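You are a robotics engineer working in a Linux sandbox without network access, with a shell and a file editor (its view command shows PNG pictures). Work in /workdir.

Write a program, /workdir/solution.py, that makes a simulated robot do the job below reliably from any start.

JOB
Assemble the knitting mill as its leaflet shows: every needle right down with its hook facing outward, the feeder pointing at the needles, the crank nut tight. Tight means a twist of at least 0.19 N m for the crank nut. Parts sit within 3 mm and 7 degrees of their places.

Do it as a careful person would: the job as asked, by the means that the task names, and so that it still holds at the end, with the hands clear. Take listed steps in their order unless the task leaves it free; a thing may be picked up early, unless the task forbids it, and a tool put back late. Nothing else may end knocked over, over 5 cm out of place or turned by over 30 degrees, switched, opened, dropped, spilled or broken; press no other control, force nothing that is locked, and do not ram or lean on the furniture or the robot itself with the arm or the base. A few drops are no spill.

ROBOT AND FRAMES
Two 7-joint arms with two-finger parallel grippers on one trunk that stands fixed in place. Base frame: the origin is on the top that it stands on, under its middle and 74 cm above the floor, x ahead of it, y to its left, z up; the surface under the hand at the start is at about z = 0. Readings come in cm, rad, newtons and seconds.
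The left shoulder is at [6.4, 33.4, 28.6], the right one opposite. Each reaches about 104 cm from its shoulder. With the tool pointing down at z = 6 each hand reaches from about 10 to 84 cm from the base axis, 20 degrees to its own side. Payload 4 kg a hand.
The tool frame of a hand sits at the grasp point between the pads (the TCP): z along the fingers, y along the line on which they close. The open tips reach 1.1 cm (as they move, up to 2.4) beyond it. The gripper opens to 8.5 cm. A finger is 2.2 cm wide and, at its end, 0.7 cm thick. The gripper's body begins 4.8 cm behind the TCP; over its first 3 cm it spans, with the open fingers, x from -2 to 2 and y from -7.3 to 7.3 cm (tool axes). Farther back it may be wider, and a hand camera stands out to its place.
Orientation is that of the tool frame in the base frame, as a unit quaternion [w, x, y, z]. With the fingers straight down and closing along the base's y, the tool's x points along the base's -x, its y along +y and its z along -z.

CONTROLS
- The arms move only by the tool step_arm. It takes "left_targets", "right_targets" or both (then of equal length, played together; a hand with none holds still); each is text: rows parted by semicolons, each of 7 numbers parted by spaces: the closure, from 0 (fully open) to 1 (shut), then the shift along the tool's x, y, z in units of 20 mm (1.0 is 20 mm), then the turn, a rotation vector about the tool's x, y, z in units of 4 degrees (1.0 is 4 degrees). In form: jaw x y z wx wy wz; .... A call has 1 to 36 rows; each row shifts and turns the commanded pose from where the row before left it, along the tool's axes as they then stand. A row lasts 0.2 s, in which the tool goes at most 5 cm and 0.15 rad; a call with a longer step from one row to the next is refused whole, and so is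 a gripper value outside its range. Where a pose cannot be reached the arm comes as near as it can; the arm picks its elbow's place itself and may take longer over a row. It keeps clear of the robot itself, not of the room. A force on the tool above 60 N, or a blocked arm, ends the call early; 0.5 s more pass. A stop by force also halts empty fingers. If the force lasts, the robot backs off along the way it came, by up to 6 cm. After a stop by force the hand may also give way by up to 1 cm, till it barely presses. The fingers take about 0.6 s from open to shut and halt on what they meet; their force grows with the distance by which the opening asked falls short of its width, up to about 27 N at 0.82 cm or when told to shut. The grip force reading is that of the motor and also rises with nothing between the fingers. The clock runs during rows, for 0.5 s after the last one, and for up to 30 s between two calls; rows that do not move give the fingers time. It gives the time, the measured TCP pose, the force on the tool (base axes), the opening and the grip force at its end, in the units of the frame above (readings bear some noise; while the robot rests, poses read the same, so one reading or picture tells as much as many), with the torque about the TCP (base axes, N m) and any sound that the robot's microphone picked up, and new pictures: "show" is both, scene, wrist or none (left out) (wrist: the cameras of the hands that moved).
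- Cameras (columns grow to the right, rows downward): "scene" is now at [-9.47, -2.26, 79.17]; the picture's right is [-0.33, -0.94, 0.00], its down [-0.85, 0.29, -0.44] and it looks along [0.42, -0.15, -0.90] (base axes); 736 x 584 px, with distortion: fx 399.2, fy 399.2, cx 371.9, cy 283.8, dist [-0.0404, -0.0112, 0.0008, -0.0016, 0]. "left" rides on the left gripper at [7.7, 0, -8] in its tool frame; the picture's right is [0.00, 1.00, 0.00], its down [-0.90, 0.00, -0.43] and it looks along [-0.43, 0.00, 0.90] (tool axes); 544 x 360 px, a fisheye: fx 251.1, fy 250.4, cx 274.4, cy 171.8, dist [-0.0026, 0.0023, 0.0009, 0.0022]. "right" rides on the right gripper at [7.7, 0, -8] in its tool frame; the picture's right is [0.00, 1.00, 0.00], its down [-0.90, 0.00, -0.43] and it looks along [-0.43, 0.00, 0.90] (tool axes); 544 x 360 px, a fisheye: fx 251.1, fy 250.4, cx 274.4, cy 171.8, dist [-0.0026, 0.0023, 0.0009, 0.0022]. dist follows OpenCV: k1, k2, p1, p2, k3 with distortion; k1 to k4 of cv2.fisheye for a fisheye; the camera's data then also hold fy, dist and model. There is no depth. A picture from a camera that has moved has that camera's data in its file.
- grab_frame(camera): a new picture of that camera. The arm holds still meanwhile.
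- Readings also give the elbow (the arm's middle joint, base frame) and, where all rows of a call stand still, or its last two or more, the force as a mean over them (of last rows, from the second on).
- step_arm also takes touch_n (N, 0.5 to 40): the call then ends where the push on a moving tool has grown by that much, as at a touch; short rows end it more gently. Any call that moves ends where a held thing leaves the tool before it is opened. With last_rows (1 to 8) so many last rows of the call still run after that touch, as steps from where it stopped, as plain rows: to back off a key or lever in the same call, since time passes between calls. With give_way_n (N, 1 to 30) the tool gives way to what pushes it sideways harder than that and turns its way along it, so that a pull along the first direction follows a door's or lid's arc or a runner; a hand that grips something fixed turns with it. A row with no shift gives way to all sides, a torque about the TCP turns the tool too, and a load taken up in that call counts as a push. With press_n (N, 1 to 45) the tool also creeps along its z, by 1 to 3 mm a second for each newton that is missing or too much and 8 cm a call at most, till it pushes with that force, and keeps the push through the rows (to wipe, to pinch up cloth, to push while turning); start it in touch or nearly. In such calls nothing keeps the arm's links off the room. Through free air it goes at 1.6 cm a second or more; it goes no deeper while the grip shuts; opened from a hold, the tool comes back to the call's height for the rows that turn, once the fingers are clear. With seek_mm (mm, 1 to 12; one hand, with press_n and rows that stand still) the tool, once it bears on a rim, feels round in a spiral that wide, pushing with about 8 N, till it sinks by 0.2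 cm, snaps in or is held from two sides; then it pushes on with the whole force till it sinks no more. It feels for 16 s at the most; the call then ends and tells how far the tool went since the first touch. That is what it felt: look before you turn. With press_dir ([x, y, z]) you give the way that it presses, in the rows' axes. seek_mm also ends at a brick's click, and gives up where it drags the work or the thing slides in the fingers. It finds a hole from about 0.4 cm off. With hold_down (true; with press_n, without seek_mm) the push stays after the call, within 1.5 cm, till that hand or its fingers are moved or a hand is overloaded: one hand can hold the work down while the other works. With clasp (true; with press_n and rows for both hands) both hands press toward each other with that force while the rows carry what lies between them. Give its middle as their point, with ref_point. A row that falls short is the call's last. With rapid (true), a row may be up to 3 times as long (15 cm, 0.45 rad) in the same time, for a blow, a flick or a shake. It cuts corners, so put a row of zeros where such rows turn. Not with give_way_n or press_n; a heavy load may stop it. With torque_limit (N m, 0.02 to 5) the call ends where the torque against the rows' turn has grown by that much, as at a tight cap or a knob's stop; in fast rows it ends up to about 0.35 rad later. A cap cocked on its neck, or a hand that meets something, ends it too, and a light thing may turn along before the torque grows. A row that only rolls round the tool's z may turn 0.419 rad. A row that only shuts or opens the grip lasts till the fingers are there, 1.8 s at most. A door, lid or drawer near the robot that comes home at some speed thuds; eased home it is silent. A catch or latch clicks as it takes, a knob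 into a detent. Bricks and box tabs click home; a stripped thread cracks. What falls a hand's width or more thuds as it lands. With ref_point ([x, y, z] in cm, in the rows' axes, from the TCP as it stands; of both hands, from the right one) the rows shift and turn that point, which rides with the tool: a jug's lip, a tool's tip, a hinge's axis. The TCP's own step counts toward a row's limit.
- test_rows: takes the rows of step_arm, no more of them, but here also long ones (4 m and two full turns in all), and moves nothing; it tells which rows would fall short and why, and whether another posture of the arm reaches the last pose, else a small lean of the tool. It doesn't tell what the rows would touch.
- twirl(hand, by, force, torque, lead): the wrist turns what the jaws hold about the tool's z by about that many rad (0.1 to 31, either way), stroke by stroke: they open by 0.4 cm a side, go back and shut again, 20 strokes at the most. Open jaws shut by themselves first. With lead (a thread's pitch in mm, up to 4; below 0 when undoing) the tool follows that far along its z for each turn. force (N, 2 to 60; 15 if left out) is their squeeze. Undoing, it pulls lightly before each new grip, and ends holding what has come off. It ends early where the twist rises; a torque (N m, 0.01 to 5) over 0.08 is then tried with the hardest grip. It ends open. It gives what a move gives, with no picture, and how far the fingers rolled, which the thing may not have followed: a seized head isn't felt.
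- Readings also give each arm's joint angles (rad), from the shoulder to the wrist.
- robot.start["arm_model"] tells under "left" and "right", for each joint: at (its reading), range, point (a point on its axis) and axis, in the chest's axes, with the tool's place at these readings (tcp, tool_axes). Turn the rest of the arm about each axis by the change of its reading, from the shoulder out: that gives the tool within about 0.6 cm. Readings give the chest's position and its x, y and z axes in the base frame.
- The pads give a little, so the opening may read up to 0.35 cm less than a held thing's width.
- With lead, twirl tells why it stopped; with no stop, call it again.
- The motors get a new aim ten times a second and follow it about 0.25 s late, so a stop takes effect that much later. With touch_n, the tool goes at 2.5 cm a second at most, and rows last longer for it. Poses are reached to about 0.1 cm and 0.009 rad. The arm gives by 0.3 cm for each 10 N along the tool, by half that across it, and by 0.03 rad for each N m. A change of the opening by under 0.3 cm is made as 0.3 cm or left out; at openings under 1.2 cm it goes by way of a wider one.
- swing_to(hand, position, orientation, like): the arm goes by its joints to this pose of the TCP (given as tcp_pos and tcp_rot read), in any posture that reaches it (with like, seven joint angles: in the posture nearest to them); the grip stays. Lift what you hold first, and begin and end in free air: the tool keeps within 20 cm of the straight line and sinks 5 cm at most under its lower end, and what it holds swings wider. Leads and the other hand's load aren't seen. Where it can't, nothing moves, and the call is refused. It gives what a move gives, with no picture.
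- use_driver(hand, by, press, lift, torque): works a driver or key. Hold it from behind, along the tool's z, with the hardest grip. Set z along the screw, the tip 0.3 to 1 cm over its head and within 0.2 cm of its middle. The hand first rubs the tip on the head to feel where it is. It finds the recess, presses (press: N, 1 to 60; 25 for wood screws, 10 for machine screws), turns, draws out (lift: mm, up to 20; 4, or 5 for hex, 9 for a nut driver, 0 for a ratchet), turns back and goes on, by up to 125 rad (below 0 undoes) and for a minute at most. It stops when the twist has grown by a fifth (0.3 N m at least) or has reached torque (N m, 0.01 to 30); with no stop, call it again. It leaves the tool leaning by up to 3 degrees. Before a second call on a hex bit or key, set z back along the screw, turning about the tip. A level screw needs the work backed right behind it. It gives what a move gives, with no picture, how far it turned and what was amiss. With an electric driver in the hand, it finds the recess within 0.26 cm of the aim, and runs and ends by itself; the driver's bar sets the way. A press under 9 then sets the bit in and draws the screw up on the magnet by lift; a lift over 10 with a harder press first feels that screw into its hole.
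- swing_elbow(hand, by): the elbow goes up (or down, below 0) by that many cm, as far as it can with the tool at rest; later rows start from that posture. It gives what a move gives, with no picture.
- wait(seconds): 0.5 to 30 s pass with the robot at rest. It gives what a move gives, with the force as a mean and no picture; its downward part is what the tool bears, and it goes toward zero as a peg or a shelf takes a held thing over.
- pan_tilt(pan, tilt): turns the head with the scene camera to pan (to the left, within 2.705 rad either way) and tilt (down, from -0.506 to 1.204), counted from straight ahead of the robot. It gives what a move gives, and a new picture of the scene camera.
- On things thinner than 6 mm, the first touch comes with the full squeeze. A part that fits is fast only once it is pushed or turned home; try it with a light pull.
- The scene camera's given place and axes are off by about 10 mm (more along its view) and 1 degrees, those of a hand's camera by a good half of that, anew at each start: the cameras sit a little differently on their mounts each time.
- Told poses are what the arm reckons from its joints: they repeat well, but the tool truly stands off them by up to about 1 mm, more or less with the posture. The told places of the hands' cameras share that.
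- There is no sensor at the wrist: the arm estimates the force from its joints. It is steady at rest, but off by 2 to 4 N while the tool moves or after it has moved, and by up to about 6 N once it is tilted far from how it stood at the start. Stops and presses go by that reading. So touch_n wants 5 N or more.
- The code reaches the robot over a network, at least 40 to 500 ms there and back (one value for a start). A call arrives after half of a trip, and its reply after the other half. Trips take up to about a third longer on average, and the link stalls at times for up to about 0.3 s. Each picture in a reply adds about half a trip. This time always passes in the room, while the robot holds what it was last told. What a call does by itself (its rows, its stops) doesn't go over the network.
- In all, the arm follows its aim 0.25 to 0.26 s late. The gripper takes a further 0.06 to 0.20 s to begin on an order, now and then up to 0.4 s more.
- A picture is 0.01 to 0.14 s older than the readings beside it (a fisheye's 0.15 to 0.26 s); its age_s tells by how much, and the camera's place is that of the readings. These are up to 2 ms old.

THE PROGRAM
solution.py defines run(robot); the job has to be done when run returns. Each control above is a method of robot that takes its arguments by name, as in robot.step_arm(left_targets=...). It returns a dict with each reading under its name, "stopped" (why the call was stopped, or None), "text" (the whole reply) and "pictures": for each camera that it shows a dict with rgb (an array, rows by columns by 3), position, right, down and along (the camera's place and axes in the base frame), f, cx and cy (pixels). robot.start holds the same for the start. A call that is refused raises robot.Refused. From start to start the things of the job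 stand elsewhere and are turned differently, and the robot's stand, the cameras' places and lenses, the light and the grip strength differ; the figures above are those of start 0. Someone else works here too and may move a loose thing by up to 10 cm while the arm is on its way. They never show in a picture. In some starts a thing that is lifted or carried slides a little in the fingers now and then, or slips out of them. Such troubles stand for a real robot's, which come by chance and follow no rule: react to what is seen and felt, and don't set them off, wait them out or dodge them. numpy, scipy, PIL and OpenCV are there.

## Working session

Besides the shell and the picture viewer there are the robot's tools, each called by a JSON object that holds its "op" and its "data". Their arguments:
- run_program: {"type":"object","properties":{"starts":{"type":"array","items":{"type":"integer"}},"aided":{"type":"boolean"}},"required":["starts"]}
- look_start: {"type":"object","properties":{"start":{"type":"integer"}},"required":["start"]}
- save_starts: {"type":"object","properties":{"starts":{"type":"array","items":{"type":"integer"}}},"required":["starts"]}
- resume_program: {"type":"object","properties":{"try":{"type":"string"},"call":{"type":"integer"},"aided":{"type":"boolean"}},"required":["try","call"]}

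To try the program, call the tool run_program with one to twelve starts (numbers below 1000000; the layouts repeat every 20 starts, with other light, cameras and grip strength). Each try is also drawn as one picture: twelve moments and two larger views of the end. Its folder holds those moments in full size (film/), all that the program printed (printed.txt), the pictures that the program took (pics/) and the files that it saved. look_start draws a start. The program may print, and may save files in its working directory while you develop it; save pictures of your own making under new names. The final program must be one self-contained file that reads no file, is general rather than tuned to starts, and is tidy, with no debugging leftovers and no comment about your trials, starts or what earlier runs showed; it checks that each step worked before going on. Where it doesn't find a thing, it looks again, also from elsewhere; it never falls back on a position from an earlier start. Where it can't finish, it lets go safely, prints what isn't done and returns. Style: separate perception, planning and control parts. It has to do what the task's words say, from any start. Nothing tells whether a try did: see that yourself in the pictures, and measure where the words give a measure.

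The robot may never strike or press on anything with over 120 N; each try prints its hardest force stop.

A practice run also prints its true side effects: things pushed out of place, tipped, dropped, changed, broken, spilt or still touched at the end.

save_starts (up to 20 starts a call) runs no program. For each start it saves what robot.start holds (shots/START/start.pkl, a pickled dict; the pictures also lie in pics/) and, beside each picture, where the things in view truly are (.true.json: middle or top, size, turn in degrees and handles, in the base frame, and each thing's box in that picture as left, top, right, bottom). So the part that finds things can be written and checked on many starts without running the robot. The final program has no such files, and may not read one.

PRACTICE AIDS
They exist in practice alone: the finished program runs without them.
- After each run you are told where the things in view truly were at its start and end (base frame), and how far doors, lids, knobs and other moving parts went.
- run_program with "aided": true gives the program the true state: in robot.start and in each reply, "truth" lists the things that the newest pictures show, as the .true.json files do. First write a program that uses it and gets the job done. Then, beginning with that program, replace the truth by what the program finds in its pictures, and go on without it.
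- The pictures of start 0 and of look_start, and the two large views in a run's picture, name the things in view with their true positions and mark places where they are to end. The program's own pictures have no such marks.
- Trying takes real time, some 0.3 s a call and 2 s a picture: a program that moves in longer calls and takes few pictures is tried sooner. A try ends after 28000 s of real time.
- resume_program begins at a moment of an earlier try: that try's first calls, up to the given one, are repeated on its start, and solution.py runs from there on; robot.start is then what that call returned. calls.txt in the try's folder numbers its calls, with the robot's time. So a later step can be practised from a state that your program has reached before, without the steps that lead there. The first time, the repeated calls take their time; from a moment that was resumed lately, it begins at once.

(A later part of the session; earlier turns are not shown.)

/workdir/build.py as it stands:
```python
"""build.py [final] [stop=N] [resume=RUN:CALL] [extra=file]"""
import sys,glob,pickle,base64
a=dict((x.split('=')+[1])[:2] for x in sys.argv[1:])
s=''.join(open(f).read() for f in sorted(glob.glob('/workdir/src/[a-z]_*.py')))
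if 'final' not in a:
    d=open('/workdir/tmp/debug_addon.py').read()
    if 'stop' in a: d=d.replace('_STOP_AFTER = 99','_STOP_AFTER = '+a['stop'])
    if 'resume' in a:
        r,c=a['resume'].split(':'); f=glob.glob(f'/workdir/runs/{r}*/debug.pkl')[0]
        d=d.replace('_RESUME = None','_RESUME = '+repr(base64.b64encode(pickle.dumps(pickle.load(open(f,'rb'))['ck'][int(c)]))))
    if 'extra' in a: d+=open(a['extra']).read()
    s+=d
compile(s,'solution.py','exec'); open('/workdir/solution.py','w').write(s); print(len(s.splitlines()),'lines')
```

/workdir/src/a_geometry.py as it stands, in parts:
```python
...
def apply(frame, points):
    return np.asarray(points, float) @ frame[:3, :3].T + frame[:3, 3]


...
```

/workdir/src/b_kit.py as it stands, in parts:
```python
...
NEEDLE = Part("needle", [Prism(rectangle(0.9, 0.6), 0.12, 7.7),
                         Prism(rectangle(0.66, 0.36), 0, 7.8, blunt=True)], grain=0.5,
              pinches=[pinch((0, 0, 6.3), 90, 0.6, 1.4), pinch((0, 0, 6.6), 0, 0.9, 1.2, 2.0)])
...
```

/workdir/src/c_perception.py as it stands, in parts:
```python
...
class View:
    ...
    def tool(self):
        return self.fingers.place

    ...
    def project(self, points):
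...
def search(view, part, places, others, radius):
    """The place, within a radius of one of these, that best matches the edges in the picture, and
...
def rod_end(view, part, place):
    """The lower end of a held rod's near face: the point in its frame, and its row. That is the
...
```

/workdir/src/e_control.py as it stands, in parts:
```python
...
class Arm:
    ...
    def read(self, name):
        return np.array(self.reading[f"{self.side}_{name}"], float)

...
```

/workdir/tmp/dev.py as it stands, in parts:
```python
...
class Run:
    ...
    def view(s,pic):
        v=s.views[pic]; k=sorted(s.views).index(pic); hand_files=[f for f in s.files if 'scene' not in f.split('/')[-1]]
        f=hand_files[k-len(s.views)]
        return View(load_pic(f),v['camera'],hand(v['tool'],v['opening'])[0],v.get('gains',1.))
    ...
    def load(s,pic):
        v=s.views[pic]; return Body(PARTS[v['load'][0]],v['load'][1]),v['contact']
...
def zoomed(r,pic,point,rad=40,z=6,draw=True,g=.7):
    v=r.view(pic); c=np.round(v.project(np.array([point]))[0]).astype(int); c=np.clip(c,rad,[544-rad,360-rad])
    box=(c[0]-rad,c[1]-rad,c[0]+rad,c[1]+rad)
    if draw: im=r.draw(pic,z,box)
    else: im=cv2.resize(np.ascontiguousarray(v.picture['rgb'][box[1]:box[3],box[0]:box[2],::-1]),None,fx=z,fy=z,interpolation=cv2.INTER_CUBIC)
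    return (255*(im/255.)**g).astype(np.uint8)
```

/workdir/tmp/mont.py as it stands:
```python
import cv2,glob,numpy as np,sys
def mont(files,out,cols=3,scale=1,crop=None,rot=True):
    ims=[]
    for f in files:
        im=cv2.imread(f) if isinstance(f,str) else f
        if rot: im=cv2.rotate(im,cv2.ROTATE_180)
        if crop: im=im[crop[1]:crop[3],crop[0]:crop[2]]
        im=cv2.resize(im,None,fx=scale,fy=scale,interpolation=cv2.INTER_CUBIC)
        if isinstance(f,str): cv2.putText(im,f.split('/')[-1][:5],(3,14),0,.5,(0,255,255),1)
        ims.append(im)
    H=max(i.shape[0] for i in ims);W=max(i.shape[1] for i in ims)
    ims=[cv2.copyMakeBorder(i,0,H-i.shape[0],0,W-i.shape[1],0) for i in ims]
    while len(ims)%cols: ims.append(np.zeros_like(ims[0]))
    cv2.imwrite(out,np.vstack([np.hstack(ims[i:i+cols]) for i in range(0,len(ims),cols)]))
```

```bash
cd /workdir; W=140 ./lg 021_start123 0 200 all | grep -B6 -A16 "SETBACK" | grep -v "^.. ==" ; echo; W=140 ./lg 021_start145 0 200 | grep -B5 -A8 "SETBACK"; for r in 141 145 123; do W=140 ./lg 021_start$r 0 200 all | grep -A24 "plan crank nut" | grep -E "held|track|press_n"; done
```

```text
69 . step_ r  [46.04 -10.12 7.81] F[0 -1 -0] op3.36  
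70 . step_ r {'touch_n': 8} [46.06 -10.10 3.78] F[1 -1 -1] op3.36  
71 refit p19 crank q0.69 n144 (46.06 -9.91 1.10 y-89.7 t0.0) d[.01 .01 0 0 0 -.12]
72 . step_ r  [46.06 -10.09 3.81] F[2 -1 -0] op2.21  
73 . step_ r  [46.09 -10.16 7.88] F[1 -1 -2] op2.21  
74 . swing r  [45.00 -9.81 8.01] F[1 -3 -1] op0.0 stopped (right hand): the held thing left the tool; the commanded pose 
74 SETBACK the crank slipped out of the fingers
75 . step_ r  [44.94 -9.86 18.10] F[-0 -0 -1] op0.0  
76 . step_ r  [44.95 -10.32 20.20] F[2 -2 -1] op0.0  
77 find p20 crank q0.86 n73 (45.28 -9.59 1.04 y-94.9 t0.0)  2.0s
77 plan crank right w2.18 lean10 at [45.3 -9.4 4.0] cam[.1 1.0] to base [0 -13] seat180
78 . swing r  [45.28 -9.41 9.94] F[1 -0 -1] op0.0  
79 . step_ r  [45.27 -9.42 9.96] F[1 -0 -1] op3.4  
80 refit p21 crank q0.75 n136 (45.30 -9.58 1.10 y-94.6 t0.0) d[.02 .01 0 0 0 .37]
81 . step_ r  [45.33 -9.40 7.98] F[1 -2 -1] op3.4  
82 . step_ r {'touch_n': 8} [45.33 -9.39 3.96] F[0 -0 -0] op3.4  
83 refit p22 crank q0.69 n139 (45.33 -9.61 1.10 y-94.7 t0.0) d[.03 -.03 0 0 0 -.15]
84 . step_ r  [45.34 -9.39 3.98] F[0 -1 -0] op2.21  
85 . step_ r  [45.32 -9.37 8.03] F[3 -1 -1] op2.21  
86 . swing r  [38.58 -9.26 9.53] F[1 -0 -1] op2.21  
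87 . step_ r  [38.59 -9.24 12.51] F[1 -1 -2] op2.21  

64 fit p17 cyl q0.88 n415 (32.02 18.65 4.89 y0.1 t0.2) d[0 .03 0 .04 -.24 .09]
64 == CHECKPOINT step 2 crank
64 plan crank left w2.18 lean0 at [42.2 -.5 3.8] cam[-1.0 -.2] to base [0 -13] seat180
67 refit p18 crank q0.07 n120 (41.97 -1.12 1.10 y-161.3 t0.0) d[-.47 -.71 0 0 0 4.94]
67 find p18 crank none
67 SETBACK the crank is not where it was
67 == CHECKPOINT recover
68 == CHECKPOINT step 2 crank
70 find p19 crank q0.85 n55 (48.19 -2.24 1.13 y-163.9 t0.0) 
70 plan crank right w2.18 lean0 at [48.0 -2.3 3.8] cam[-1.0 -.3] to base [0 -13] seat180
74 refit p20 crank q0.86 n130 (48.13 -2.37 1.10 y-164.5 t0.0) d[-.05 -.13 0 0 0 -.55]
77 refit p21 crank q0.68 n199 (48.13 -2.38 1.10 y-164.6 t0.0) d[0 -.01 .01 0 0 -.18]
86 held p22 crank q0.72 n166 (36.90 5.86 9.04 y179.9 t0.0) d[.04 .02 -.08 -.14 .08 .35]
86 track p22 base q0.88 n188 (32.07 18.49 4.30 y-.3 t0.0) d[.05 -.13 0 0 0 -.28]
102 held p25 crank nut q0.80 n56 (27.01 -9.13 11.01 y60.0 t1.3) d[-.01 .02 0 .01 -1.20 0]
102 track p25 crank q0.70 n132 (26.90 -9.05 5.14 y-178.8 t0.0) d[-.14 .08 0 0 0 1.16]
104 . step_ r {'press_n': 10} [27.00 -9.05 10.59] F[3 -0 8] op2.48  
105 . step_ r {'press_n': 10, 'seek_mm': 3} [26.88 -8.92 9.69] F[2 2 0] op2.48 stopped in row 4 (right hand): it sank and bears again, or is
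107 held p26 crank nut q0.80 n55 (31.98 5.75 10.93 y29.7 t1.0) d[-.03 0 0 .06 -1.16 0]
107 track p26 crank q0.70 n113 (31.92 5.72 5.14 y-179.1 t0.0) d[-.08 .01 0 0 0 1.23]
109 . step_ r {'press_n': 10} [31.99 5.68 10.58] F[-1 -3 9] op2.47  
110 . step_ r {'press_n': 10, 'seek_mm': 3} [31.88 5.88 9.70] F[2 -0 2] op2.47 stopped in row 4 (right hand): it sank and bears again, or is
110 held p27 crank nut q0.77 n65 (31.98 -9.16 8.92 y0.3 t0.2) d[-.04 .03 .02 0 -.36 -.01]
110 track p27 crank q0.57 n145 (31.96 -9.17 5.14 y-177.4 t0.0) d[-.07 .07 0 0 0 2.26]
112 . step_ r {'press_n': 10} [32.00 -9.23 10.58] F[-0 -3 10] op2.48  
113 . step_ r {'press_n': 10, 'seek_mm': 3} [32.09 -9.05 9.70] F[1 0 1] op2.48 stopped in row 4 (right hand): it sank and bears again, or is
```

```bash
cd /workdir && python build.py
```

```text
1902 lines
```

{"op": "run_program", "data": {"starts": [160,161,164,166,167,168,169,171]}}

```text
start 160: the program ran to its end; ended at 1236 s after 384 calls; force stops 0; side effects: none; picture: runs/022_start160/film.png
truly, at the start (base frame, cm): cam ring middle [42.1, 17.2, 2.4], turned 105.0 degrees; needle cylinder middle [15.6, 12.1, 3.7], turned 112.0 degrees; mill needle middle [21.5, -34.9, 5.0], turned -90.0 degrees; mill needle middle [21.5, -39.9, 5.0], turned -90.0 degrees; mill needle middle [21.5, -44.9, 5.0], turned -90.0 degrees; mill needle middle [26.0, -34.9, 5.0], turned -90.0 degrees; mill needle middle [26.0, -39.9, 5.0], turned -90.0 degrees; mill needle middle [26.0, -44.9, 5.0], turned -90.0 degrees; mill needle middle [30.5, -34.9, 5.0], turned -90.0 degrees; mill needle middle [30.5, -39.9, 5.0], turned -90.0 degrees; mill needle middle [30.5, -44.9, 5.0], turned -90.0 degrees; mill needle middle [35.0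, -34.9, 5.0], turned -90.0 degrees; mill needle middle [35.0, -39.9, 5.0], turned -90.0 degrees; mill needle middle [35.0, -44.9, 5.0], turned -90.0 degrees; feeder mast middle [46.0, -8.4, 6.0], turned -90.0 degrees; yarn feeder middle [43.9, -19.3, 1.7], turned -153.0 degrees
truly, at the end (base frame, cm): cam ring middle [32.1, -11.5, 5.6], turned 65.0 degrees; needle cylinder middle [32.1, -11.4, 7.7], turned 0.0 degrees; mill needle middle [32.0, -16.2, 10.9], turned -90.0 degrees; mill needle middle [34.4, -15.6, 10.9], turned -60.0 degrees; mill needle middle [36.2, -13.8, 10.9], turned -30.0 degrees; mill needle middle [29.6, -15.5, 10.9], turned -120.0 degrees; mill needle middle [27.9, -9.0, 10.9], turned 150.0 degrees; mill needle middle [36.8, -11.4, 10.9], turned 0.0 degrees; mill needle middle [27.9, -13.8, 10.9], turned -150.0 degrees; mill needle middle [34.5, -7.2, 10.9], turned 60.0 degrees; mill needle middle [36.2, -9.0, 10.9], turned 30.0 degrees; mill needle middle [32.1, -6.6, 10.9], turned 90.0 degrees; mill needle middle [29.7, -7.2, 10.9], turned 120.0 degrees; mill needle middle [27.3, -11.4, 10.9], turned 180.0 degrees; feeder mast middle [32.1, -2.2, 9.2], turned -90.0 degrees; yarn feeder middle [32.1, -3.3, 13.4], turned -91.0 degrees
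Trying again: the cam ring slipped out of the fingers.
The knitting mill is assembled.
 384 1235.7 END wall 1901s cpu 53s fitted 18 setbacks 1

start 161: the program ran to its end; ended at 1134 s after 380 calls; force stops 0; side effects: none; picture: runs/022_start161/film.png
truly, at the start (base frame, cm): cam ring middle [38.1, 34.7, 2.4], turned 57.0 degrees; needle cylinder middle [19.0, 32.3, 3.9], turned -17.0 degrees; mill needle middle [16.5, -19.9, 5.0], turned -90.0 degrees; mill needle middle [16.5, -24.9, 5.0], turned -90.0 degrees; mill needle middle [16.5, -29.9, 5.0], turned -90.0 degrees; mill needle middle [21.0, -19.9, 5.0], turned -90.0 degrees; mill needle middle [21.0, -24.9, 5.0], turned -90.0 degrees; mill needle middle [21.0, -29.9, 5.0], turned -90.0 degrees; mill needle middle [25.5, -19.9, 5.0], turned -90.0 degrees; mill needle middle [25.5, -24.9, 5.0], turned -90.0 degrees; mill needle middle [25.5, -29.9, 5.0], turned -90.0 degrees; mill needle middle [30.0, -19.9, 5.0], turned -90.0 degrees; mill needle middle [30.0, -24.9, 5.0], turned -90.0 degrees; mill needle middle [30.0, -29.9, 5.0], turned -90.0 degrees; feeder mast middle [41.0, 6.6, 6.0], turned -90.0 degrees; yarn feeder middle [41.0, -1.4, 1.7], turned -90.0 degrees
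truly, at the end (base frame, cm): cam ring middle [27.0, 3.6, 5.6], turned 54.0 degrees; needle cylinder middle [27.0, 3.6, 7.7], turned -90.0 degrees; mill needle middle [22.8, 1.3, 10.9], turned -150.0 degrees; mill needle middle [27.0, -1.2, 10.9], turned -90.0 degrees; mill needle middle [24.5, -0.5, 10.9], turned -120.0 degrees; mill needle middle [22.2, 3.7, 10.9], turned 180.0 degrees; mill needle middle [31.1, 1.2, 10.9], turned -30.0 degrees; mill needle middle [29.4, -0.6, 10.9], turned -60.0 degrees; mill needle middle [31.2, 6.0, 10.9], turned 30.0 degrees; mill needle middle [22.8, 6.0, 10.9], turned 150.0 degrees; mill needle middle [31.8, 3.6, 10.9], turned 0.0 degrees; mill needle middle [24.6, 7.8, 10.9], turned 120.0 degrees; mill needle middle [27.0, 8.4, 10.9], turned 90.0 degrees; mill needle middle [29.4, 7.8, 10.9], turned 60.0 degrees; feeder mast middle [27.0, 12.8, 9.2], turned -90.0 degrees; yarn feeder middle [27.0, 11.7, 13.4], turned -90.0 degrees
Trying again: the cam ring is not where it was.
Trying again: the crank nut slipped out of the fingers.
Trying again: the right arm stopped in row 1 (right hand): the held thing left the tool; the commanded pose is now the measured one.
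The knitting mill is assembled.
 380 1134.0 END wall 1520s cpu 53s fitted 18 setbacks 3

start 164: the program ran to its end; ended at 708 s after 252 calls; force stops 0; side effects: none; picture: runs/022_start164/film.png
truly, at the start (base frame, cm): cam ring middle [36.5, 25.1, 2.4], turned -90.0 degrees; needle cylinder middle [19.4, 29.5, 3.9], turned 89.0 degrees; mill needle middle [16.5, -19.9, 5.0], turned -90.0 degrees; mill needle middle [16.5, -24.9, 5.0], turned -90.0 degrees; mill needle middle [16.5, -29.9, 5.0], turned -90.0 degrees; mill needle middle [21.0, -19.9, 5.0], turned -90.0 degrees; mill needle middle [21.0, -24.9, 5.0], turned -90.0 degrees; mill needle middle [21.0, -29.9, 5.0], turned -90.0 degrees; mill needle middle [25.5, -19.9, 5.0], turned -90.0 degrees; mill needle middle [25.5, -24.9, 5.0], turned -90.0 degrees; mill needle middle [25.5, -29.9, 5.0], turned -90.0 degrees; mill needle middle [30.0, -19.9, 5.0], turned -90.0 degrees; mill needle middle [30.0, -24.9, 5.0], turned -90.0 degrees; mill needle middle [30.0, -29.9, 5.0], turned -90.0 degrees; feeder mast middle [41.0, 6.6, 6.0], turned -90.0 degrees; yarn feeder middle [41.0, -1.5, 1.7], turned -90.0 degrees
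truly, at the end (base frame, cm): cam ring middle [27.0, 3.6, 5.6], turned -149.0 degrees; needle cylinder middle [27.0, 3.6, 7.7], turned 91.0 degrees; mill needle middle [22.8, 5.9, 10.9], turned 151.0 degrees; mill needle middle [22.9, 1.1, 10.9], turned -149.0 degrees; mill needle middle [24.7, -0.6, 10.9], turned -119.0 degrees; mill needle middle [31.1, 6.1, 10.9], turned 31.0 degrees; mill needle middle [31.2, 1.2, 10.9], turned -29.0 degrees; mill needle middle [27.1, -1.2, 10.9], turned -89.0 degrees; mill needle middle [25.5, -19.9, 5.0], turned -90.0 degrees; mill needle middle [31.8, 3.7, 10.9], turned 1.0 degrees; mill needle middle [29.5, -0.5, 10.9], turned -59.0 degrees; mill needle middle [30.0, -19.9, 5.0], turned -90.0 degrees; mill needle middle [30.0, -24.9, 5.0], turned -90.0 degrees; mill needle middle [30.0, -29.9, 5.0], turned -90.0 degrees; feeder mast middle [41.0, 6.6, 6.0], turned -90.0 degrees; yarn feeder middle [41.0, -1.4, 1.7], turned -90.0 degrees
Trying again: the right arm fell short of a pose.
Trying again: there is no place for the needle 8.
Trying again: there is no place for the needle 8.
Stopped because there is no place for the needle 8. Not done: fit 5 x needle, fit 1 x feeder mast, fit 1 x yarn feeder.
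 252  707.7 END wall 1021s cpu 47s fitted 11 setbacks 5

start 166: the program ran to its end; ended at 1024 s after 375 calls; force stops 0; side effects: none; picture: runs/022_start166/film.png
truly, at the start (base frame, cm): cam ring middle [39.9, 35.6, 2.4], turned -168.0 degrees; needle cylinder middle [20.8, 29.2, 3.9], turned 144.0 degrees; mill needle middle [21.5, -14.9, 5.0], turned -90.0 degrees; mill needle middle [21.5, -19.9, 5.0], turned -90.0 degrees; mill needle middle [21.5, -24.9, 5.0], turned -90.0 degrees; mill needle middle [26.0, -14.9, 5.0], turned -90.0 degrees; mill needle middle [26.0, -19.9, 5.0], turned -90.0 degrees; mill needle middle [26.0, -24.9, 5.0], turned -90.0 degrees; mill needle middle [30.5, -14.9, 5.0], turned -90.0 degrees; mill needle middle [30.5, -19.9, 5.0], turned -90.0 degrees; mill needle middle [30.5, -24.9, 5.0], turned -90.0 degrees; mill needle middle [35.0, -14.9, 5.0], turned -90.0 degrees; mill needle middle [35.0, -19.9, 5.0], turned -90.0 degrees; mill needle middle [35.0, -24.9, 5.0], turned -90.0 degrees; feeder mast middle [46.0, 11.6, 6.0], turned -90.0 degrees; yarn feeder middle [46.0, 3.6, 1.7], turned -90.0 degrees
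truly, at the end (base frame, cm): cam ring middle [32.0, 8.6, 5.6], turned 129.0 degrees; needle cylinder middle [32.0, 8.6, 7.7], turned -180.0 degrees; mill needle middle [27.8, 6.2, 10.9], turned -150.0 degrees; mill needle middle [32.0, 3.8, 10.9], turned -90.0 degrees; mill needle middle [29.6, 4.4, 10.9], turned -120.0 degrees; mill needle middle [36.1, 11.1, 10.9], turned 30.0 degrees; mill needle middle [36.2, 6.2, 10.9], turned -30.0 degrees; mill needle middle [34.4, 4.5, 10.9], turned -60.0 degrees; mill needle middle [27.2, 8.6, 10.9], turned -180.0 degrees; mill needle middle [34.4, 12.8, 10.9], turned 61.0 degrees; mill needle middle [36.8, 8.7, 10.9], turned 0.0 degrees; mill needle middle [29.6, 12.8, 10.9], turned 121.0 degrees; mill needle middle [27.8, 11.0, 10.9], turned 150.0 degrees; mill needle middle [32.0, 13.4, 10.9], turned 91.0 degrees; feeder mast middle [32.0, 17.8, 9.2], turned -90.0 degrees; yarn feeder middle [32.0, 16.8, 13.4], turned -90.0 degrees
Trying again: the crank nut slipped out of the fingers.
The knitting mill is assembled.
 375 1024.1 END wall 1413s cpu 57s fitted 18 setbacks 1

start 167: the program ran to its end; ended at 24 s after 12 calls; force stops 0; side effects: none; picture: runs/022_start167/film.png
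truly, at the start (base frame, cm): cam ring middle [46.4, 23.0, 2.4], turned 74.0 degrees; needle cylinder middle [24.0, 23.7, 3.9], turned 78.0 degrees; mill needle middle [21.5, -29.9, 5.0], turned -90.0 degrees; mill needle middle [21.5, -34.9, 5.0], turned -90.0 degrees; mill needle middle [21.5, -39.9, 5.0], turned -90.0 degrees; mill needle middle [26.0, -29.9, 5.0], turned -90.0 degrees; mill needle middle [26.0, -34.9, 5.0], turned -90.0 degrees; mill needle middle [26.0, -39.9, 5.0], turned -90.0 degrees; mill needle middle [30.5, -29.9, 5.0], turned -90.0 degrees; mill needle middle [30.5, -34.9, 5.0], turned -90.0 degrees; mill needle middle [30.5, -39.9, 5.0], turned -90.0 degrees; mill needle middle [35.0, -29.9, 5.0], turned -90.0 degrees; mill needle middle [35.0, -34.9, 5.0], turned -90.0 degrees; mill needle middle [35.0, -39.9, 5.0], turned -90.0 degrees; feeder mast middle [46.0, -3.4, 6.0], turned -90.0 degrees; yarn feeder middle [48.2, -8.9, 1.7], turned 161.0 degrees
truly, at the end (base frame, cm): cam ring middle [46.4, 23.0, 2.4], turned 74.0 degrees; needle cylinder middle [24.0, 23.7, 3.9], turned 78.0 degrees; mill needle middle [21.5, -29.9, 5.0], turned -90.0 degrees; mill needle middle [21.5, -34.9, 5.0], turned -90.0 degrees; mill needle middle [21.5, -39.9, 5.0], turned -90.0 degrees; mill needle middle [26.0, -29.9, 5.0], turned -90.0 degrees; mill needle middle [26.0, -34.9, 5.0], turned -90.0 degrees; mill needle middle [26.0, -39.9, 5.0], turned -90.0 degrees; mill needle middle [30.5, -29.9, 5.0], turned -90.0 degrees; mill needle middle [30.5, -34.9, 5.0], turned -90.0 degrees; mill needle middle [30.5, -39.9, 5.0], turned -90.0 degrees; mill needle middle [35.0, -29.9, 5.0], turned -90.0 degrees; mill needle middle [35.0, -34.9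, 5.0], turned -90.0 degrees; mill needle middle [35.0, -39.9, 5.0], turned -90.0 degrees; feeder mast middle [46.0, -3.4, 6.0], turned -90.0 degrees; yarn feeder middle [48.2, -8.9, 1.7], turned 161.0 degrees
Trying again: the right arm has no free way.
Trying again: the right arm has no free way.
Trying again: the right arm has no free way.
Stopped because the right arm has no free way. Not done: fit 1 x cam ring, fit 1 x needle cylinder, fit 1 x crank, fit 1 x crank nut, fit 12 x needle, fit 1 x feeder mast, fit 1 x yarn feeder, tighten the crank nut.
Trying again: the right arm has no free way.
Trying again: the right arm has no free way.
Trying again: the right arm has no free way.
  12   23.6 END wall 18s cpu 3s fitted 0 setbacks 8

start 168: the program ran to its end; ended at 939 s after 357 calls; force stops 0; side effects: none; picture: runs/022_start168/film.png
truly, at the start (base frame, cm): cam ring middle [41.5, 30.1, 2.4], turned -90.0 degrees; needle cylinder middle [23.1, 33.4, 3.9], turned 68.0 degrees; mill needle middle [21.5, -14.9, 5.0], turned -90.0 degrees; mill needle middle [21.5, -19.9, 5.0], turned -90.0 degrees; mill needle middle [21.5, -24.9, 5.0], turned -90.0 degrees; mill needle middle [26.0, -14.9, 5.0], turned -90.0 degrees; mill needle middle [26.0, -19.9, 5.0], turned -90.0 degrees; mill needle middle [26.0, -24.9, 5.0], turned -90.0 degrees; mill needle middle [30.5, -14.9, 5.0], turned -90.0 degrees; mill needle middle [30.5, -19.9, 5.0], turned -90.0 degrees; mill needle middle [30.5, -24.9, 5.0], turned -90.0 degrees; mill needle middle [35.0, -14.9, 5.0], turned -90.0 degrees; mill needle middle [35.0, -19.9, 5.0], turned -90.0 degrees; mill needle middle [35.0, -24.9, 5.0], turned -90.0 degrees; feeder mast middle [46.0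, 11.6, 6.0], turned -90.0 degrees; yarn feeder middle [46.0, 3.6, 1.7], turned -90.0 degrees
truly, at the end (base frame, cm): cam ring middle [32.0, 8.6, 5.6], turned -150.0 degrees; needle cylinder middle [32.0, 8.6, 7.7], turned 0.0 degrees; mill needle middle [27.9, 6.3, 10.9], turned -150.0 degrees; mill needle middle [32.1, 3.8, 10.9], turned -90.0 degrees; mill needle middle [29.6, 4.5, 10.9], turned -120.0 degrees; mill needle middle [27.3, 8.6, 10.9], turned 180.0 degrees; mill needle middle [36.2, 6.2, 10.9], turned -30.0 degrees; mill needle middle [34.4, 4.5, 10.9], turned -60.0 degrees; mill needle middle [27.9, 11.0, 10.9], turned 150.0 degrees; mill needle middle [36.2, 11.0, 10.9], turned 30.0 degrees; mill needle middle [36.9, 8.6, 10.9], turned 0.0 degrees; mill needle middle [29.7, 12.8, 10.9], turned 120.0 degrees; mill needle middle [32.0, 13.4, 10.9], turned 90.0 degrees; mill needle middle [34.5, 12.8, 10.9], turned 60.0 degrees; feeder mast middle [32.0, 17.8, 9.2], turned -90.0 degrees; yarn feeder middle [32.1, 16.7, 13.4], turned -90.0 degrees
The knitting mill is assembled.
 357  938.5 END wall 1321s cpu 57s fitted 18 setbacks 0

start 169: the program ran to its end; ended at 1250 s after 363 calls; force stops 0; side effects: none; picture: runs/022_start169/film.png
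truly, at the start (base frame, cm): cam ring middle [37.8, 18.4, 2.4], turned 15.0 degrees; needle cylinder middle [15.6, 10.7, 3.7], turned 143.0 degrees; mill needle middle [21.5, -34.9, 5.0], turned -90.0 degrees; mill needle middle [21.5, -39.9, 5.0], turned -90.0 degrees; mill needle middle [21.5, -44.9, 5.0], turned -90.0 degrees; mill needle middle [26.0, -34.9, 5.0], turned -90.0 degrees; mill needle middle [26.0, -39.9, 5.0], turned -90.0 degrees; mill needle middle [26.0, -44.9, 5.0], turned -90.0 degrees; mill needle middle [30.5, -34.9, 5.0], turned -90.0 degrees; mill needle middle [30.5, -39.9, 5.0], turned -90.0 degrees; mill needle middle [30.5, -44.9, 5.0], turned -90.0 degrees; mill needle middle [35.0, -34.9, 5.0], turned -90.0 degrees; mill needle middle [35.0, -39.9, 5.0], turned -90.0 degrees; mill needle middle [35.0, -44.9, 5.0], turned -90.0 degrees; feeder mast middle [46.0, -8.4, 6.0], turned -90.0 degrees; yarn feeder middle [48.1, -14.1, 1.7], turned 176.0 degrees
truly, at the end (base frame, cm): cam ring middle [32.1, -11.3, 5.6], turned -44.0 degrees; needle cylinder middle [32.1, -11.4, 7.7], turned 90.0 degrees; mill needle middle [32.1, -16.2, 10.9], turned -90.0 degrees; mill needle middle [34.4, -15.6, 10.9], turned -60.0 degrees; mill needle middle [36.2, -13.8, 10.9], turned -30.0 degrees; mill needle middle [29.6, -15.6, 10.9], turned -120.0 degrees; mill needle middle [36.8, -11.4, 10.9], turned 0.0 degrees; mill needle middle [29.7, -7.2, 10.9], turned 120.0 degrees; mill needle middle [27.9, -13.8, 10.9], turned -150.0 degrees; mill needle middle [36.2, -9.0, 10.9], turned 30.0 degrees; mill needle middle [34.5, -7.2, 10.9], turned 60.0 degrees; mill needle middle [27.3, -11.4, 10.9], turned 180.0 degrees; mill needle middle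 [32.1, -6.6, 10.9], turned 90.0 degrees; mill needle middle [27.9, -9.0, 10.9], turned 150.0 degrees; feeder mast middle [32.1, -2.4, 9.2], turned -90.0 degrees; yarn feeder middle [32.1, -3.5, 13.4], turned -90.0 degrees
Trying again: the crank nut does not become tight.
The knitting mill is assembled.
 363 1249.9 END wall 1914s cpu 54s fitted 18 setbacks 1

start 171: the program ran to its end; ended at 906 s after 346 calls; force stops 0; side effects: none; picture: runs/022_start171/film.png
truly, at the start (base frame, cm): cam ring middle [48.2, 17.2, 2.4], turned 25.0 degrees; needle cylinder middle [19.0, 12.8, 3.9], turned -45.0 degrees; mill needle middle [21.5, -34.9, 5.0], turned -90.0 degrees; mill needle middle [21.5, -39.9, 5.0], turned -90.0 degrees; mill needle middle [21.5, -44.9, 5.0], turned -90.0 degrees; mill needle middle [26.0, -34.9, 5.0], turned -90.0 degrees; mill needle middle [26.0, -39.9, 5.0], turned -90.0 degrees; mill needle middle [26.0, -44.9, 5.0], turned -90.0 degrees; mill needle middle [30.5, -34.9, 5.0], turned -90.0 degrees; mill needle middle [30.5, -39.9, 5.0], turned -90.0 degrees; mill needle middle [30.5, -44.9, 5.0], turned -90.0 degrees; mill needle middle [35.0, -34.9, 5.0], turned -90.0 degrees; mill needle middle [35.0, -39.9, 5.0], turned -90.0 degrees; mill needle middle [35.0, -44.9, 5.0], turned -90.0 degrees; feeder mast middle [46.0, -8.4, 6.0], turned -90.0 degrees; yarn feeder middle [46.0, -16.5, 1.7], turned -90.0 degrees
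truly, at the end (base frame, cm): cam ring middle [32.0, -11.5, 5.6], turned -45.0 degrees; needle cylinder middle [32.0, -11.4, 7.7], turned 0.0 degrees; mill needle middle [32.0, -16.2, 10.9], turned -90.0 degrees; mill needle middle [34.5, -15.5, 10.9], turned -60.0 degrees; mill needle middle [36.2, -13.8, 10.9], turned -30.0 degrees; mill needle middle [29.6, -15.5, 10.9], turned -120.0 degrees; mill needle middle [36.9, -11.4, 10.9], turned 0.0 degrees; mill needle middle [29.6, -7.2, 10.9], turned 120.0 degrees; mill needle middle [27.9, -13.7, 10.9], turned -150.0 degrees; mill needle middle [36.2, -9.0, 10.9], turned 30.0 degrees; mill needle middle [34.4, -7.2, 10.9], turned 60.0 degrees; mill needle middle [27.2, -11.4, 10.9], turned 180.0 degrees; mill needle middle [32.1, -6.6, 10.9], turned 90.0 degrees; mill needle middle [27.9, -8.9, 10.9], turned 150.0 degrees; feeder mast middle [32.1, -2.2, 9.2], turned -90.0 degrees; yarn feeder middle [32.1, -3.3, 13.4], turned -89.0 degrees
The knitting mill is assembled.
 346  905.5 END wall 1310s cpu 53s fitted 18 setbacks 0
```

```bash
cd /workdir; W=150 ./lg 022_start164 0 400 all | grep -B12 -A12 "SETBACK the right arm fell" ; echo ======; W=150 ./lg 022_start167 0 400 all | head -24
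```

```text
239 . step_ r  [25.49 -24.79 23.62] F[-0 -2 0] op0.59  
240 . swing r  [31.53 3.64 23.60] F[-1 -1 -0] op0.59  
241 . step_ r {'touch_n': 8} [31.56 3.64 19.18] F[-1 -1 1] op0.59  
242 held p56 needle q0.53 n15 (31.63 3.62 11.75 y1.2 t1.4) d[0 .01 0 -.17 -1.40 0]
242 track p56 cyl q0.73 n134 (27.05 3.50 4.89 y1.0 t0.0) d[.11 -.07 0 0 0 -.19]
243 . step_ r  [31.62 3.61 18.45] F[0 0 -0] op0.59  
244 . step_ r {'press_n': 10} [31.69 3.64 17.94] F[-3 -3 10] op0.59  
245 . step_ r  [31.66 3.59 18.65] F[-1 -1 -2] op0.59  
246 held p57 needle q0.62 n13 (31.91 3.59 12.20 y1.1 t0.1) d[.20 0 -.98 -.08 0 0]
246 track p57 cyl q0.68 n112 (27.04 3.50 4.89 y1.0 t0.0) d[-.01 0 0 0 0 .06]
247 . step_ r  [31.64 3.63 17.90] F[-1 -2 10] op0.59  
248 . step_ r  [31.66 3.68 17.90] F[-3 -4 19] op0.59  
248 SETBACK the right arm fell short of a pose
248 == CHECKPOINT recover
248 SETBACK there is no place for the needle 8
248 == CHECKPOINT recover
248 SETBACK there is no place for the needle 8
248 == CHECKPOINT recover
248 SETBACK there is no place for the needle 8
248 SETBACK there is no place for the needle 8
249 . step_ r {'touch_n': 8} [31.67 3.63 17.85] F[-1 0 1] op0.59 stopped in row 3 (right hand): the force on the tool changed by as muc 
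250 . step_ r  [31.57 3.64 17.90] F[-1 -0 1] op1.21  
251 . step_ r  [31.61 3.59 25.90] F[-0 -1 -0] op1.21  
252 . swing r  [32.91 -45.56 25.30] F[0 -0 0] op1.21  
252 END wall 1021s cpu 47s
======
1 find p1 base q0.84 n247 (33.57 -5.79 5.54 y0.0 t0.0)  2.0s
1 find p1 base q0.44 n162 (16.00 -45.73 4.34 y160.3 t0.0)  2.0s
1 find p1 base q0.43 n233 (31.99 -27.45 4.28 y-16.8 t0.0)  2.0s
2 . swing l {'by': 12} [54.27 -2.89 29.85] F[0 -0 0] op8.51  
3 . step_ l  [43.46 -2.94 26.28] F[1 1 0] op8.51  
4 . swing r {'by': 12} [43.05 -59.99 31.08] F[0 -0 0] op8.51  
5 . step_ r  [43.05 -59.95 26.32] F[0 0 0] op8.51  
6 . swing l  [40.53 43.08 25.32] F[1 -1 -0] op8.51  
6 SETBACK the right arm has no free way
6 == CHECKPOINT recover
7 . swing l {'by': 12} [40.54 43.08 25.31] F[1 -0 -0] op8.51  
8 . swing r {'by': 12} [43.04 -59.96 26.32] F[0 0 0] op8.51  
8 SETBACK the right arm has no free way
8 == CHECKPOINT recover
9 . swing l {'by': 12} [40.54 43.08 25.32] F[1 -1 -0] op8.51  
10 . swing r {'by': 12} [43.04 -59.96 26.32] F[0 0 0] op8.51  
10 SETBACK the right arm has no free way
10 == CHECKPOINT recover
11 . swing l {'by': 12} [40.54 43.08 25.32] F[1 -1 -0] op8.51  
12 . swing r {'by': 12} [43.04 -59.96 26.32] F[0 0 0] op8.51  
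12 SETBACK the right arm has no free way
12 SETBACK the right arm has no free way
12 == CHECKPOINT recover
12 SETBACK the right arm has no free way
```

```bash
cd /workdir && W=150 ./lg 022_start161 0 400 all | grep -B7 -A12 "SETBACK the crank nut slipped" ; echo ======; W=150 ./lg 022_start169 0 400 all | grep -A48 "plan crank nut" | tail -36; W=150 ./lg 022_start169 0 400 all | grep -A14 "SETBACK"
```

```text
94 . step_ r  [41.07 -22.18 9.87] F[-3 2 1] op3.64  
95 refit p25 crank nut q0.94 n52 (41.13 -21.55 1.11 y0.2 t0.0) d[.04 .65 .01 0 0 .24]
96 . step_ r  [41.16 -21.57 7.87] F[-2 0 2] op3.64  
97 . step_ r {'touch_n': 8} [41.17 -21.57 3.92] F[-1 1 1] op3.64  
98 refit p26 crank nut q0.73 n75 (41.18 -21.43 1.11 y0.2 t0.0) d[.05 .12 0 0 0 -.01]
99 . step_ r  [41.16 -21.58 3.88] F[-1 1 1] op2.48  
100 . step_ r  [41.10 -21.59 5.93] F[-1 0 -1] op1.52  
100 SETBACK the crank nut slipped out of the fingers
100 == CHECKPOINT recover
101 . step_ r  [41.08 -21.59 6.01] F[-0 0 -1] op0.0 stopped in row 1 (right hand): the held thing left the tool; the comma 
101 SETBACK the right arm stopped in row 1 (right hand): the held thing left the tool; the commanded pose is now the measured one
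101 == CHECKPOINT recover
102 . step_ r  [41.08 -21.57 18.17] F[-1 -1 -2] op0.0  
102 == CHECKPOINT step 3 crank nut
103 . step_ r  [41.42 -21.31 20.31] F[-1 2 -2] op0.0  
104 find p27 crank nut q0.90 n20 (41.21 -21.74 1.04 y0.0 t0.0) 
104 find p27 crank nut q0.37 n41 (41.13 -22.08 2.25 y165.8 t90.0) 
104 plan crank nut right w2.4 lean0 at [41.2 -21.7 3.9] cam[.0 -1.0] to crank [0 0] seat-120
105 . swing r  [41.17 -21.73 9.88] F[-1 0 0] op0.0  
106 . step_ r  [41.19 -21.73 9.90] F[-2 1 0] op3.6  
======
95 held p24 crank nut q0.80 n59 (32.10 -24.19 10.95 y0.6 t0.8) d[-.01 .02 .01 -.01 -1.01 0]
95 track p24 crank q0.62 n120 (31.94 -24.14 5.14 y-177.9 t0.0) d[-.15 .05 0 0 0 1.40]
96 . step_ r  [32.02 -24.17 10.97] F[-1 -2 -0] op2.48  
97 . step_ r {'press_n': 10} [32.01 -24.22 10.52] F[-2 -3 9] op2.48  
98 . step_ r {'press_n': 10, 'seek_mm': 3} [32.01 -24.12 9.72] F[-0 -2 0] op2.48 stopped in row 4 (right hand): it sank and bears again, or is held fr
99 . step_ r  [32.00 -24.12 9.71] F[-1 -2 -0] op3.08  
100 . step_ r  [31.98 -24.18 15.75] F[-2 -1 -1] op3.08  
101 fit p25 crank nut q0.89 n46 (31.95 -24.07 7.00 y2.1 t0.7) d[.02 .08 .20 .24 .71 0]
102 . step_ r  [31.97 -24.18 15.72] F[-2 -1 -1] op3.56  
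103 . step_ r  [31.90 -24.18 12.09] F[-2 -1 2] op3.56  
104 . step_ r {'touch_n': 8} [31.91 -24.18 9.11] F[-1 -1 1] op3.56  
105 . twirl r {'by': 9, 'torque': .3} [32.00 -24.13 8.97] F[-3 -1 0] op3.72  ['fingers rolled: 9.006']
106 . step_ r  [31.99 -24.15 9.08] F[-3 -1 0] op3.72  
107 . twirl r {'by': 9, 'torque': .3} [31.99 -24.14 8.99] F[-1 -1 -0] op3.72  ['fingers rolled: 9.006']
108 . step_ r  [32.01 -24.17 9.09] F[-1 -0 -0] op3.72  
109 . twirl r {'by': 9, 'torque': .3} [32.01 -24.17 8.98] F[0 -1 0] op3.72  ['fingers rolled: 9.006']
110 . step_ r  [32.01 -24.19 9.07] F[1 -1 0] op3.72  
111 . twirl r {'by': 9, 'torque': .3} [32.05 -24.16 8.89] F[-2 -1 0] op3.72  ['fingers rolled: 9.006']
112 . step_ r  [32.02 -24.20 9.14] F[-1 -0 0] op3.72  
113 . twirl r {'by': 9, 'torque': .3} [32.01 -24.16 9.12] F[-0 0 -1] op3.72 it turns too hard, or the strokes slip, at about .28 N m ['fingers rolled:
114 . step_ r  [32.01 -24.16 9.12] F[-0 0 -1] op3.72  
115 . twirl r {'by': 9, 'torque': .3} [31.97 -24.18 9.37] F[-1 -0 -1] op3.79  ['fingers rolled: 9.006']
116 . step_ r  [31.97 -24.19 9.16] F[-1 -0 -1] op3.79  
117 . twirl r {'by': 9, 'torque': .3} [31.97 -24.23 9.51] F[-1 -1 0] op3.79 it turns too hard, or the strokes slip, at about .27 N m ['fingers rolled:
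118 . step_ r  [32.03 -24.19 9.14] F[-1 0 0] op3.79  
119 . twirl r {'by': 9, 'torque': .3} [32.04 -24.20 9.40] F[-1 0 -1] op3.79  ['fingers rolled: 9.006']
120 . step_ r  [32.02 -24.19 9.12] F[-2 1 -1] op3.79  
121 . twirl r {'by': 9, 'torque': .3} [32.01 -24.28 9.37] F[-0 -0 -1] op3.79  ['fingers rolled: 9.006']
122 . step_ r  [32.00 -24.23 9.09] F[-1 0 -0] op3.79  
123 . twirl r {'by': 9, 'torque': .3} [31.87 -24.17 9.35] F[-1 -1 -1] op3.79  ['fingers rolled: 9.006']
123 SETBACK the crank nut does not become tight
123 == CHECKPOINT recover
124 . step_ r  [31.83 -24.17 18.14] F[-1 0 -0] op3.79  
125 . step_ r  [31.94 -24.23 12.11] F[-2 0 -2] op3.51  
126 . step_ r {'touch_n': 8} [31.91 -24.19 9.14] F[-1 -0 -0] op3.51  
127 . twirl r {'by': 9, 'torque': .3} [31.97 -24.17 9.33] F[-1 -0 -1] op3.79 the twist at the wrist rose to the torque asked for ['fingers rolled: 4.1
123 SETBACK the crank nut does not become tight
123 == CHECKPOINT recover
124 . step_ r  [31.83 -24.17 18.14] F[-1 0 -0] op3.79  
125 . step_ r  [31.94 -24.23 12.11] F[-2 0 -2] op3.51  
126 . step_ r {'touch_n': 8} [31.91 -24.19 9.14] F[-1 -0 -0] op3.51  
127 . twirl r {'by': 9, 'torque': .3} [31.97 -24.17 9.33] F[-1 -0 -1] op3.79 the twist at the wrist rose to the torque asked for ['fingers rolled: 4.1
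128 . step_ r  [31.95 -24.15 15.30] F[-1 -1 -1] op3.79  
128 == CHECKPOINT step 4 needle
128 plan needle 3 right w0.9 lean20 at [22.3 -34.9 9.2] cam[.9 .0] to cyl [-0 -5] seat-90
129 . swing r  [22.29 -34.96 15.16] F[1 0 -2] op3.79  
130 . step_ r  [22.30 -34.96 15.16] F[1 0 -2] op2.09  
131 track p26 needle rack q0.97 n113 (28.35 -39.78 1.10 y0.7 t0.0) d[-.22 .06 0 0 0 .01]
131 fit p26 needle q0.75 n32 (21.54 -34.88 1.10 y-89.3 t0.0) d[-.01 -.02 0 .03 -.02 0]
132 . step_ r  [22.04 -34.89 13.23] F[0 0 -2] op2.11  
133 . step_ r {'touch_n': 8} [22.02 -34.86 9.15] F[0 0 -1] op2.11  
```

```bash
cd /workdir && W=150 ./lg 022_start164 225 239 | head; cat > tmp/t31.py <<'E'
from dev import *
r=Run('022_start164')
ims=[]
for p in (56,57):
    v=r.view(p); l,c=r.load(p); pt=apply(v.tool@l.place,[0,0,.3])
    ims+=[zoomed(r,p,pt,rad=45,z=4,draw=False),zoomed(r,p,pt,rad=45,z=4,draw=True)]
    end,row=rod_end(v,NEEDLE,v.tool@l.place); print(p,row,v.project(apply(v.tool@l.place,end)))
cv2.imwrite('tmp/v033.png',np.hstack(ims))
E
python tmp/t31.py
```

```text
225 held p52 needle q0.76 n25 (31.20 6.02 11.75 y30.6 t0.5) d[0 0 0 -.15 .30 0]
225 track p52 cyl q0.85 n192 (26.94 3.57 4.89 y1.2 t0.0) d[-.06 .05 0 0 0 .57]
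230 fit p53 needle q0.90 n20 (31.06 6.07 6.87 y31.4 t0.3) d[0 .01 -.12 -.05 .26 .22]
230 == CHECKPOINT step 11 needle
230 plan needle 8 right w0.6 lean10 at [25.4 -24.6 8.6] cam[.0 -1.0] to cyl [5 0] seat0
234 track p54 needle rack q1.00 n149 (23.26 -24.95 1.11 y-.1 t0.0) d[.06 -.14 0 0 0 -.31]
234 fit p54 needle q0.75 n20 (25.50 -24.95 1.11 y-90.1 t0.0) d[0 0 0 -.02 -.02 0]
237 track p55 needle rack q1.00 n152 (23.21 -24.95 1.12 y-.1 t0.0) d[-.05 0 0 0 0 .01]
237 fit p55 needle q0.74 n34 (25.46 -24.96 1.12 y-90.1 t0.1) d[0 0 0 .01 -.05 .01]
56 184.0227657139044 [274.88 182.14]
57 188.2612030664205 [275.26 183.98]
```

View /workdir/tmp/v033.png

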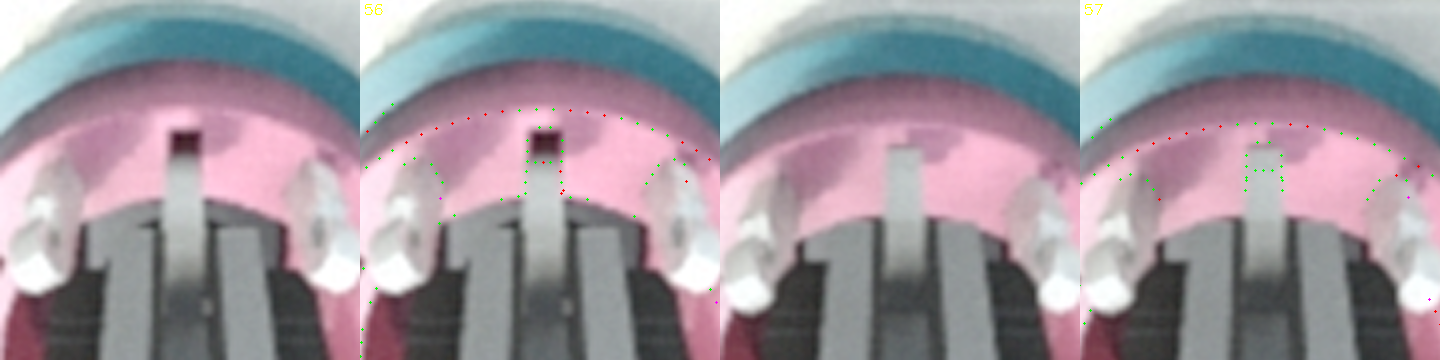

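```bash
cd /workdir && cat > tmp/t32.py <<'E'
import re,glob,numpy as np
np.set_printoptions(precision=2,suppress=True,linewidth=170)
rows=[]
for f in sorted(glob.glob('runs/0[12][892]_*/log.txt')):
    txt=open(f).read()
    for blk in txt.split('== CHECKPOINT step')[1:]:
        if not re.match(r' \d+ (needle\n|feeder mast)',blk): continue
        pl=re.search(r'plan (needle \d+|feeder mast) (\w+) w([\d.]+) lean(\d+).*?cam\[(\S+) (\S+)\]',blk)
        H=re.findall(r'held p\d+ .*? q([\d.]+) n\d+ \((\S+) (\S+) (\S+) .*?d\[(.*?)\]',blk)
        if not H or not pl: continue
        P=re.findall(r"step_ \w (\{'press_n': 10\})? ?\[(\S+) (\S+) (\S+)\] F\[(\S+) (\S+) (\S+)\]",blk[blk.index('held p'):])
        k=[i for i,p in enumerate(P) if p[0]]
        if not k: continue
        d=np.array(H[0][4].split(),float)
        a,b=np.array(P[k[0]-1][1:4],float),np.array(P[k[0]][1:4],float)
        rows.append((f[5:17],pl.group(1),float(pl.group(3)),int(pl.group(4)),len(H),d[4],d[2],a[2]-b[2],[np.array(h[4].split(),float)[[2,4]] for h in H[1:]]))
N=[r for r in rows if 'needle' in r[1]]
pv=np.array([r[5] for r in N]); tr=np.array([r[4] for r in N])
print(len(N),'first-try',(tr==1).mean()); 
for w in (.6,.9):
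    s=np.array([r[2]==w for r in N]); print(w,s.sum(),'pivot pct',np.percentile(pv[s],[0,5,25,50,75,95,100]),'ok',(tr[s]==1).mean())
for lo,hi in ((-9,-1),(-1,-.5),(-.5,0),(0,.5),(.5,1),(1,9)):
    s=(pv>=lo)&(pv<hi); print(lo,hi,s.sum(),(tr[s]>1).sum())
for r in rows:
    if r[4]>1 or abs(r[6])>.1: print(r[0],r[1],r[2],r[3],'tries',r[4],'piv',r[5],'slide',r[6],'sank %.2f'%r[7],*r[8])
print([r[5] for r in rows if 'mast' in r[1]])
E
python tmp/t32.py
```

```text
130 first-try 0.9538461538461539
0.6 105 pivot pct [-1.5  -1.18 -0.3   0.    0.2   0.58  1.5 ] ok 0.9523809523809523
0.9 25 pivot pct [-0.6  -0.44  0.    0.1   0.3   1.34  2.34] ok 0.96
-9 -1 7 3
-1 -0.5 9 0
-0.5 0 29 0
0 0.5 69 2
0.5 1 12 0
1 9 4 1
012_start2/l needle 1 0.9 20 tries 2 piv 2.34 slide -0.03 sank 1.42 [ 0.13 -1.91]
012_start2/l needle 2 0.6 20 tries 4 piv 0.01 slide 0.06 sank 1.32 [-0.11  5.42] [ 0.73 -1.45] [ 0.21 -6.64]
019_start140 needle 5 0.6 10 tries 1 piv -0.0 slide -0.64 sank 3.35
019_start140 needle 12 0.6 0 tries 4 piv -1.5 slide -0.0 sank 0.56 [ 0.  -0.5] [-0.   1.5] [ 0. -1.]
019_start140 feeder mast 1.2 0 tries 1 piv -0.0 slide 1.25 sank 3.55
019_start143 needle 5 0.6 10 tries 1 piv 0.0 slide -1.48 sank 2.43
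019_start143 feeder mast 1.2 0 tries 1 piv 0.0 slide 1.55 sank 3.15
019_start152 needle 8 0.6 0 tries 2 piv -1.5 slide -0.0 sank 0.47 [-0.   1.5]
019_start152 needle 9 0.6 0 tries 1 piv 0.0 slide -0.85 sank 3.16
019_start152 needle 10 0.6 0 tries 1 piv 0.0 slide -0.9 sank 3.10
019_start152 needle 12 0.6 0 tries 1 piv -0.0 slide -0.8 sank 3.20
022_start160 needle 9 0.6 0 tries 1 piv -0.0 slide -0.75 sank 3.10
022_start160 needle 8 0.6 0 tries 1 piv 0.0 slide -0.7 sank 3.29
022_start160 needle 7 0.6 0 tries 1 piv -0.0 slide -0.5 sank 3.51
022_start160 needle 12 0.6 0 tries 1 piv 0.0 slide -0.5 sank 3.50
022_start160 needle 11 0.6 0 tries 1 piv -0.0 slide -0.8 sank 3.13
022_start160 needle 10 0.9 0 tries 1 piv 0.0 slide -0.6 sank 3.34
022_start161 needle 5 0.6 0 tries 1 piv -0.0 slide -1.5 sank 2.48
022_start161 needle 11 0.6 0 tries 1 piv 0.0 slide -0.7 sank 3.23
022_start161 feeder mast 1.2 0 tries 1 piv 0.0 slide 1.6 sank 2.86
022_start164 needle 5 0.6 0 tries 1 piv 0.0 slide -0.85 sank 3.10
022_start164 needle 8 0.6 10 tries 2 piv -1.4 slide 0.0 sank 0.51 [-0.98  0.  ]
022_start166 needle 4 0.6 10 tries 1 piv 0.0 slide -0.89 sank 3.10
022_start166 needle 5 0.6 0 tries 1 piv 0.0 slide 0.45 sank 4.13
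022_start168 needle 11 0.6 0 tries 2 piv 0.4 slide -0.0 sank 0.56 [-0.   0.2]
022_start168 feeder mast 1.2 0 tries 1 piv 0.01 slide 1.45 sank 3.75
022_start169 needle 10 0.9 0 tries 1 piv -0.0 slide -0.75 sank 3.17
022_start171 needle 5 0.6 20 tries 1 piv 0.0 slide -1.32 sank 2.59
022_start171 needle 10 0.9 0 tries 1 piv 0.0 slide -0.6 sank 3.33
[np.float64(0.0), np.float64(-0.0), np.float64(0.0), np.float64(1.5), np.float64(0.5), np.float64(0.0), np.float64(-0.3), np.float64(0.01), np.float64(0.1), np.float64(0.2)]
```

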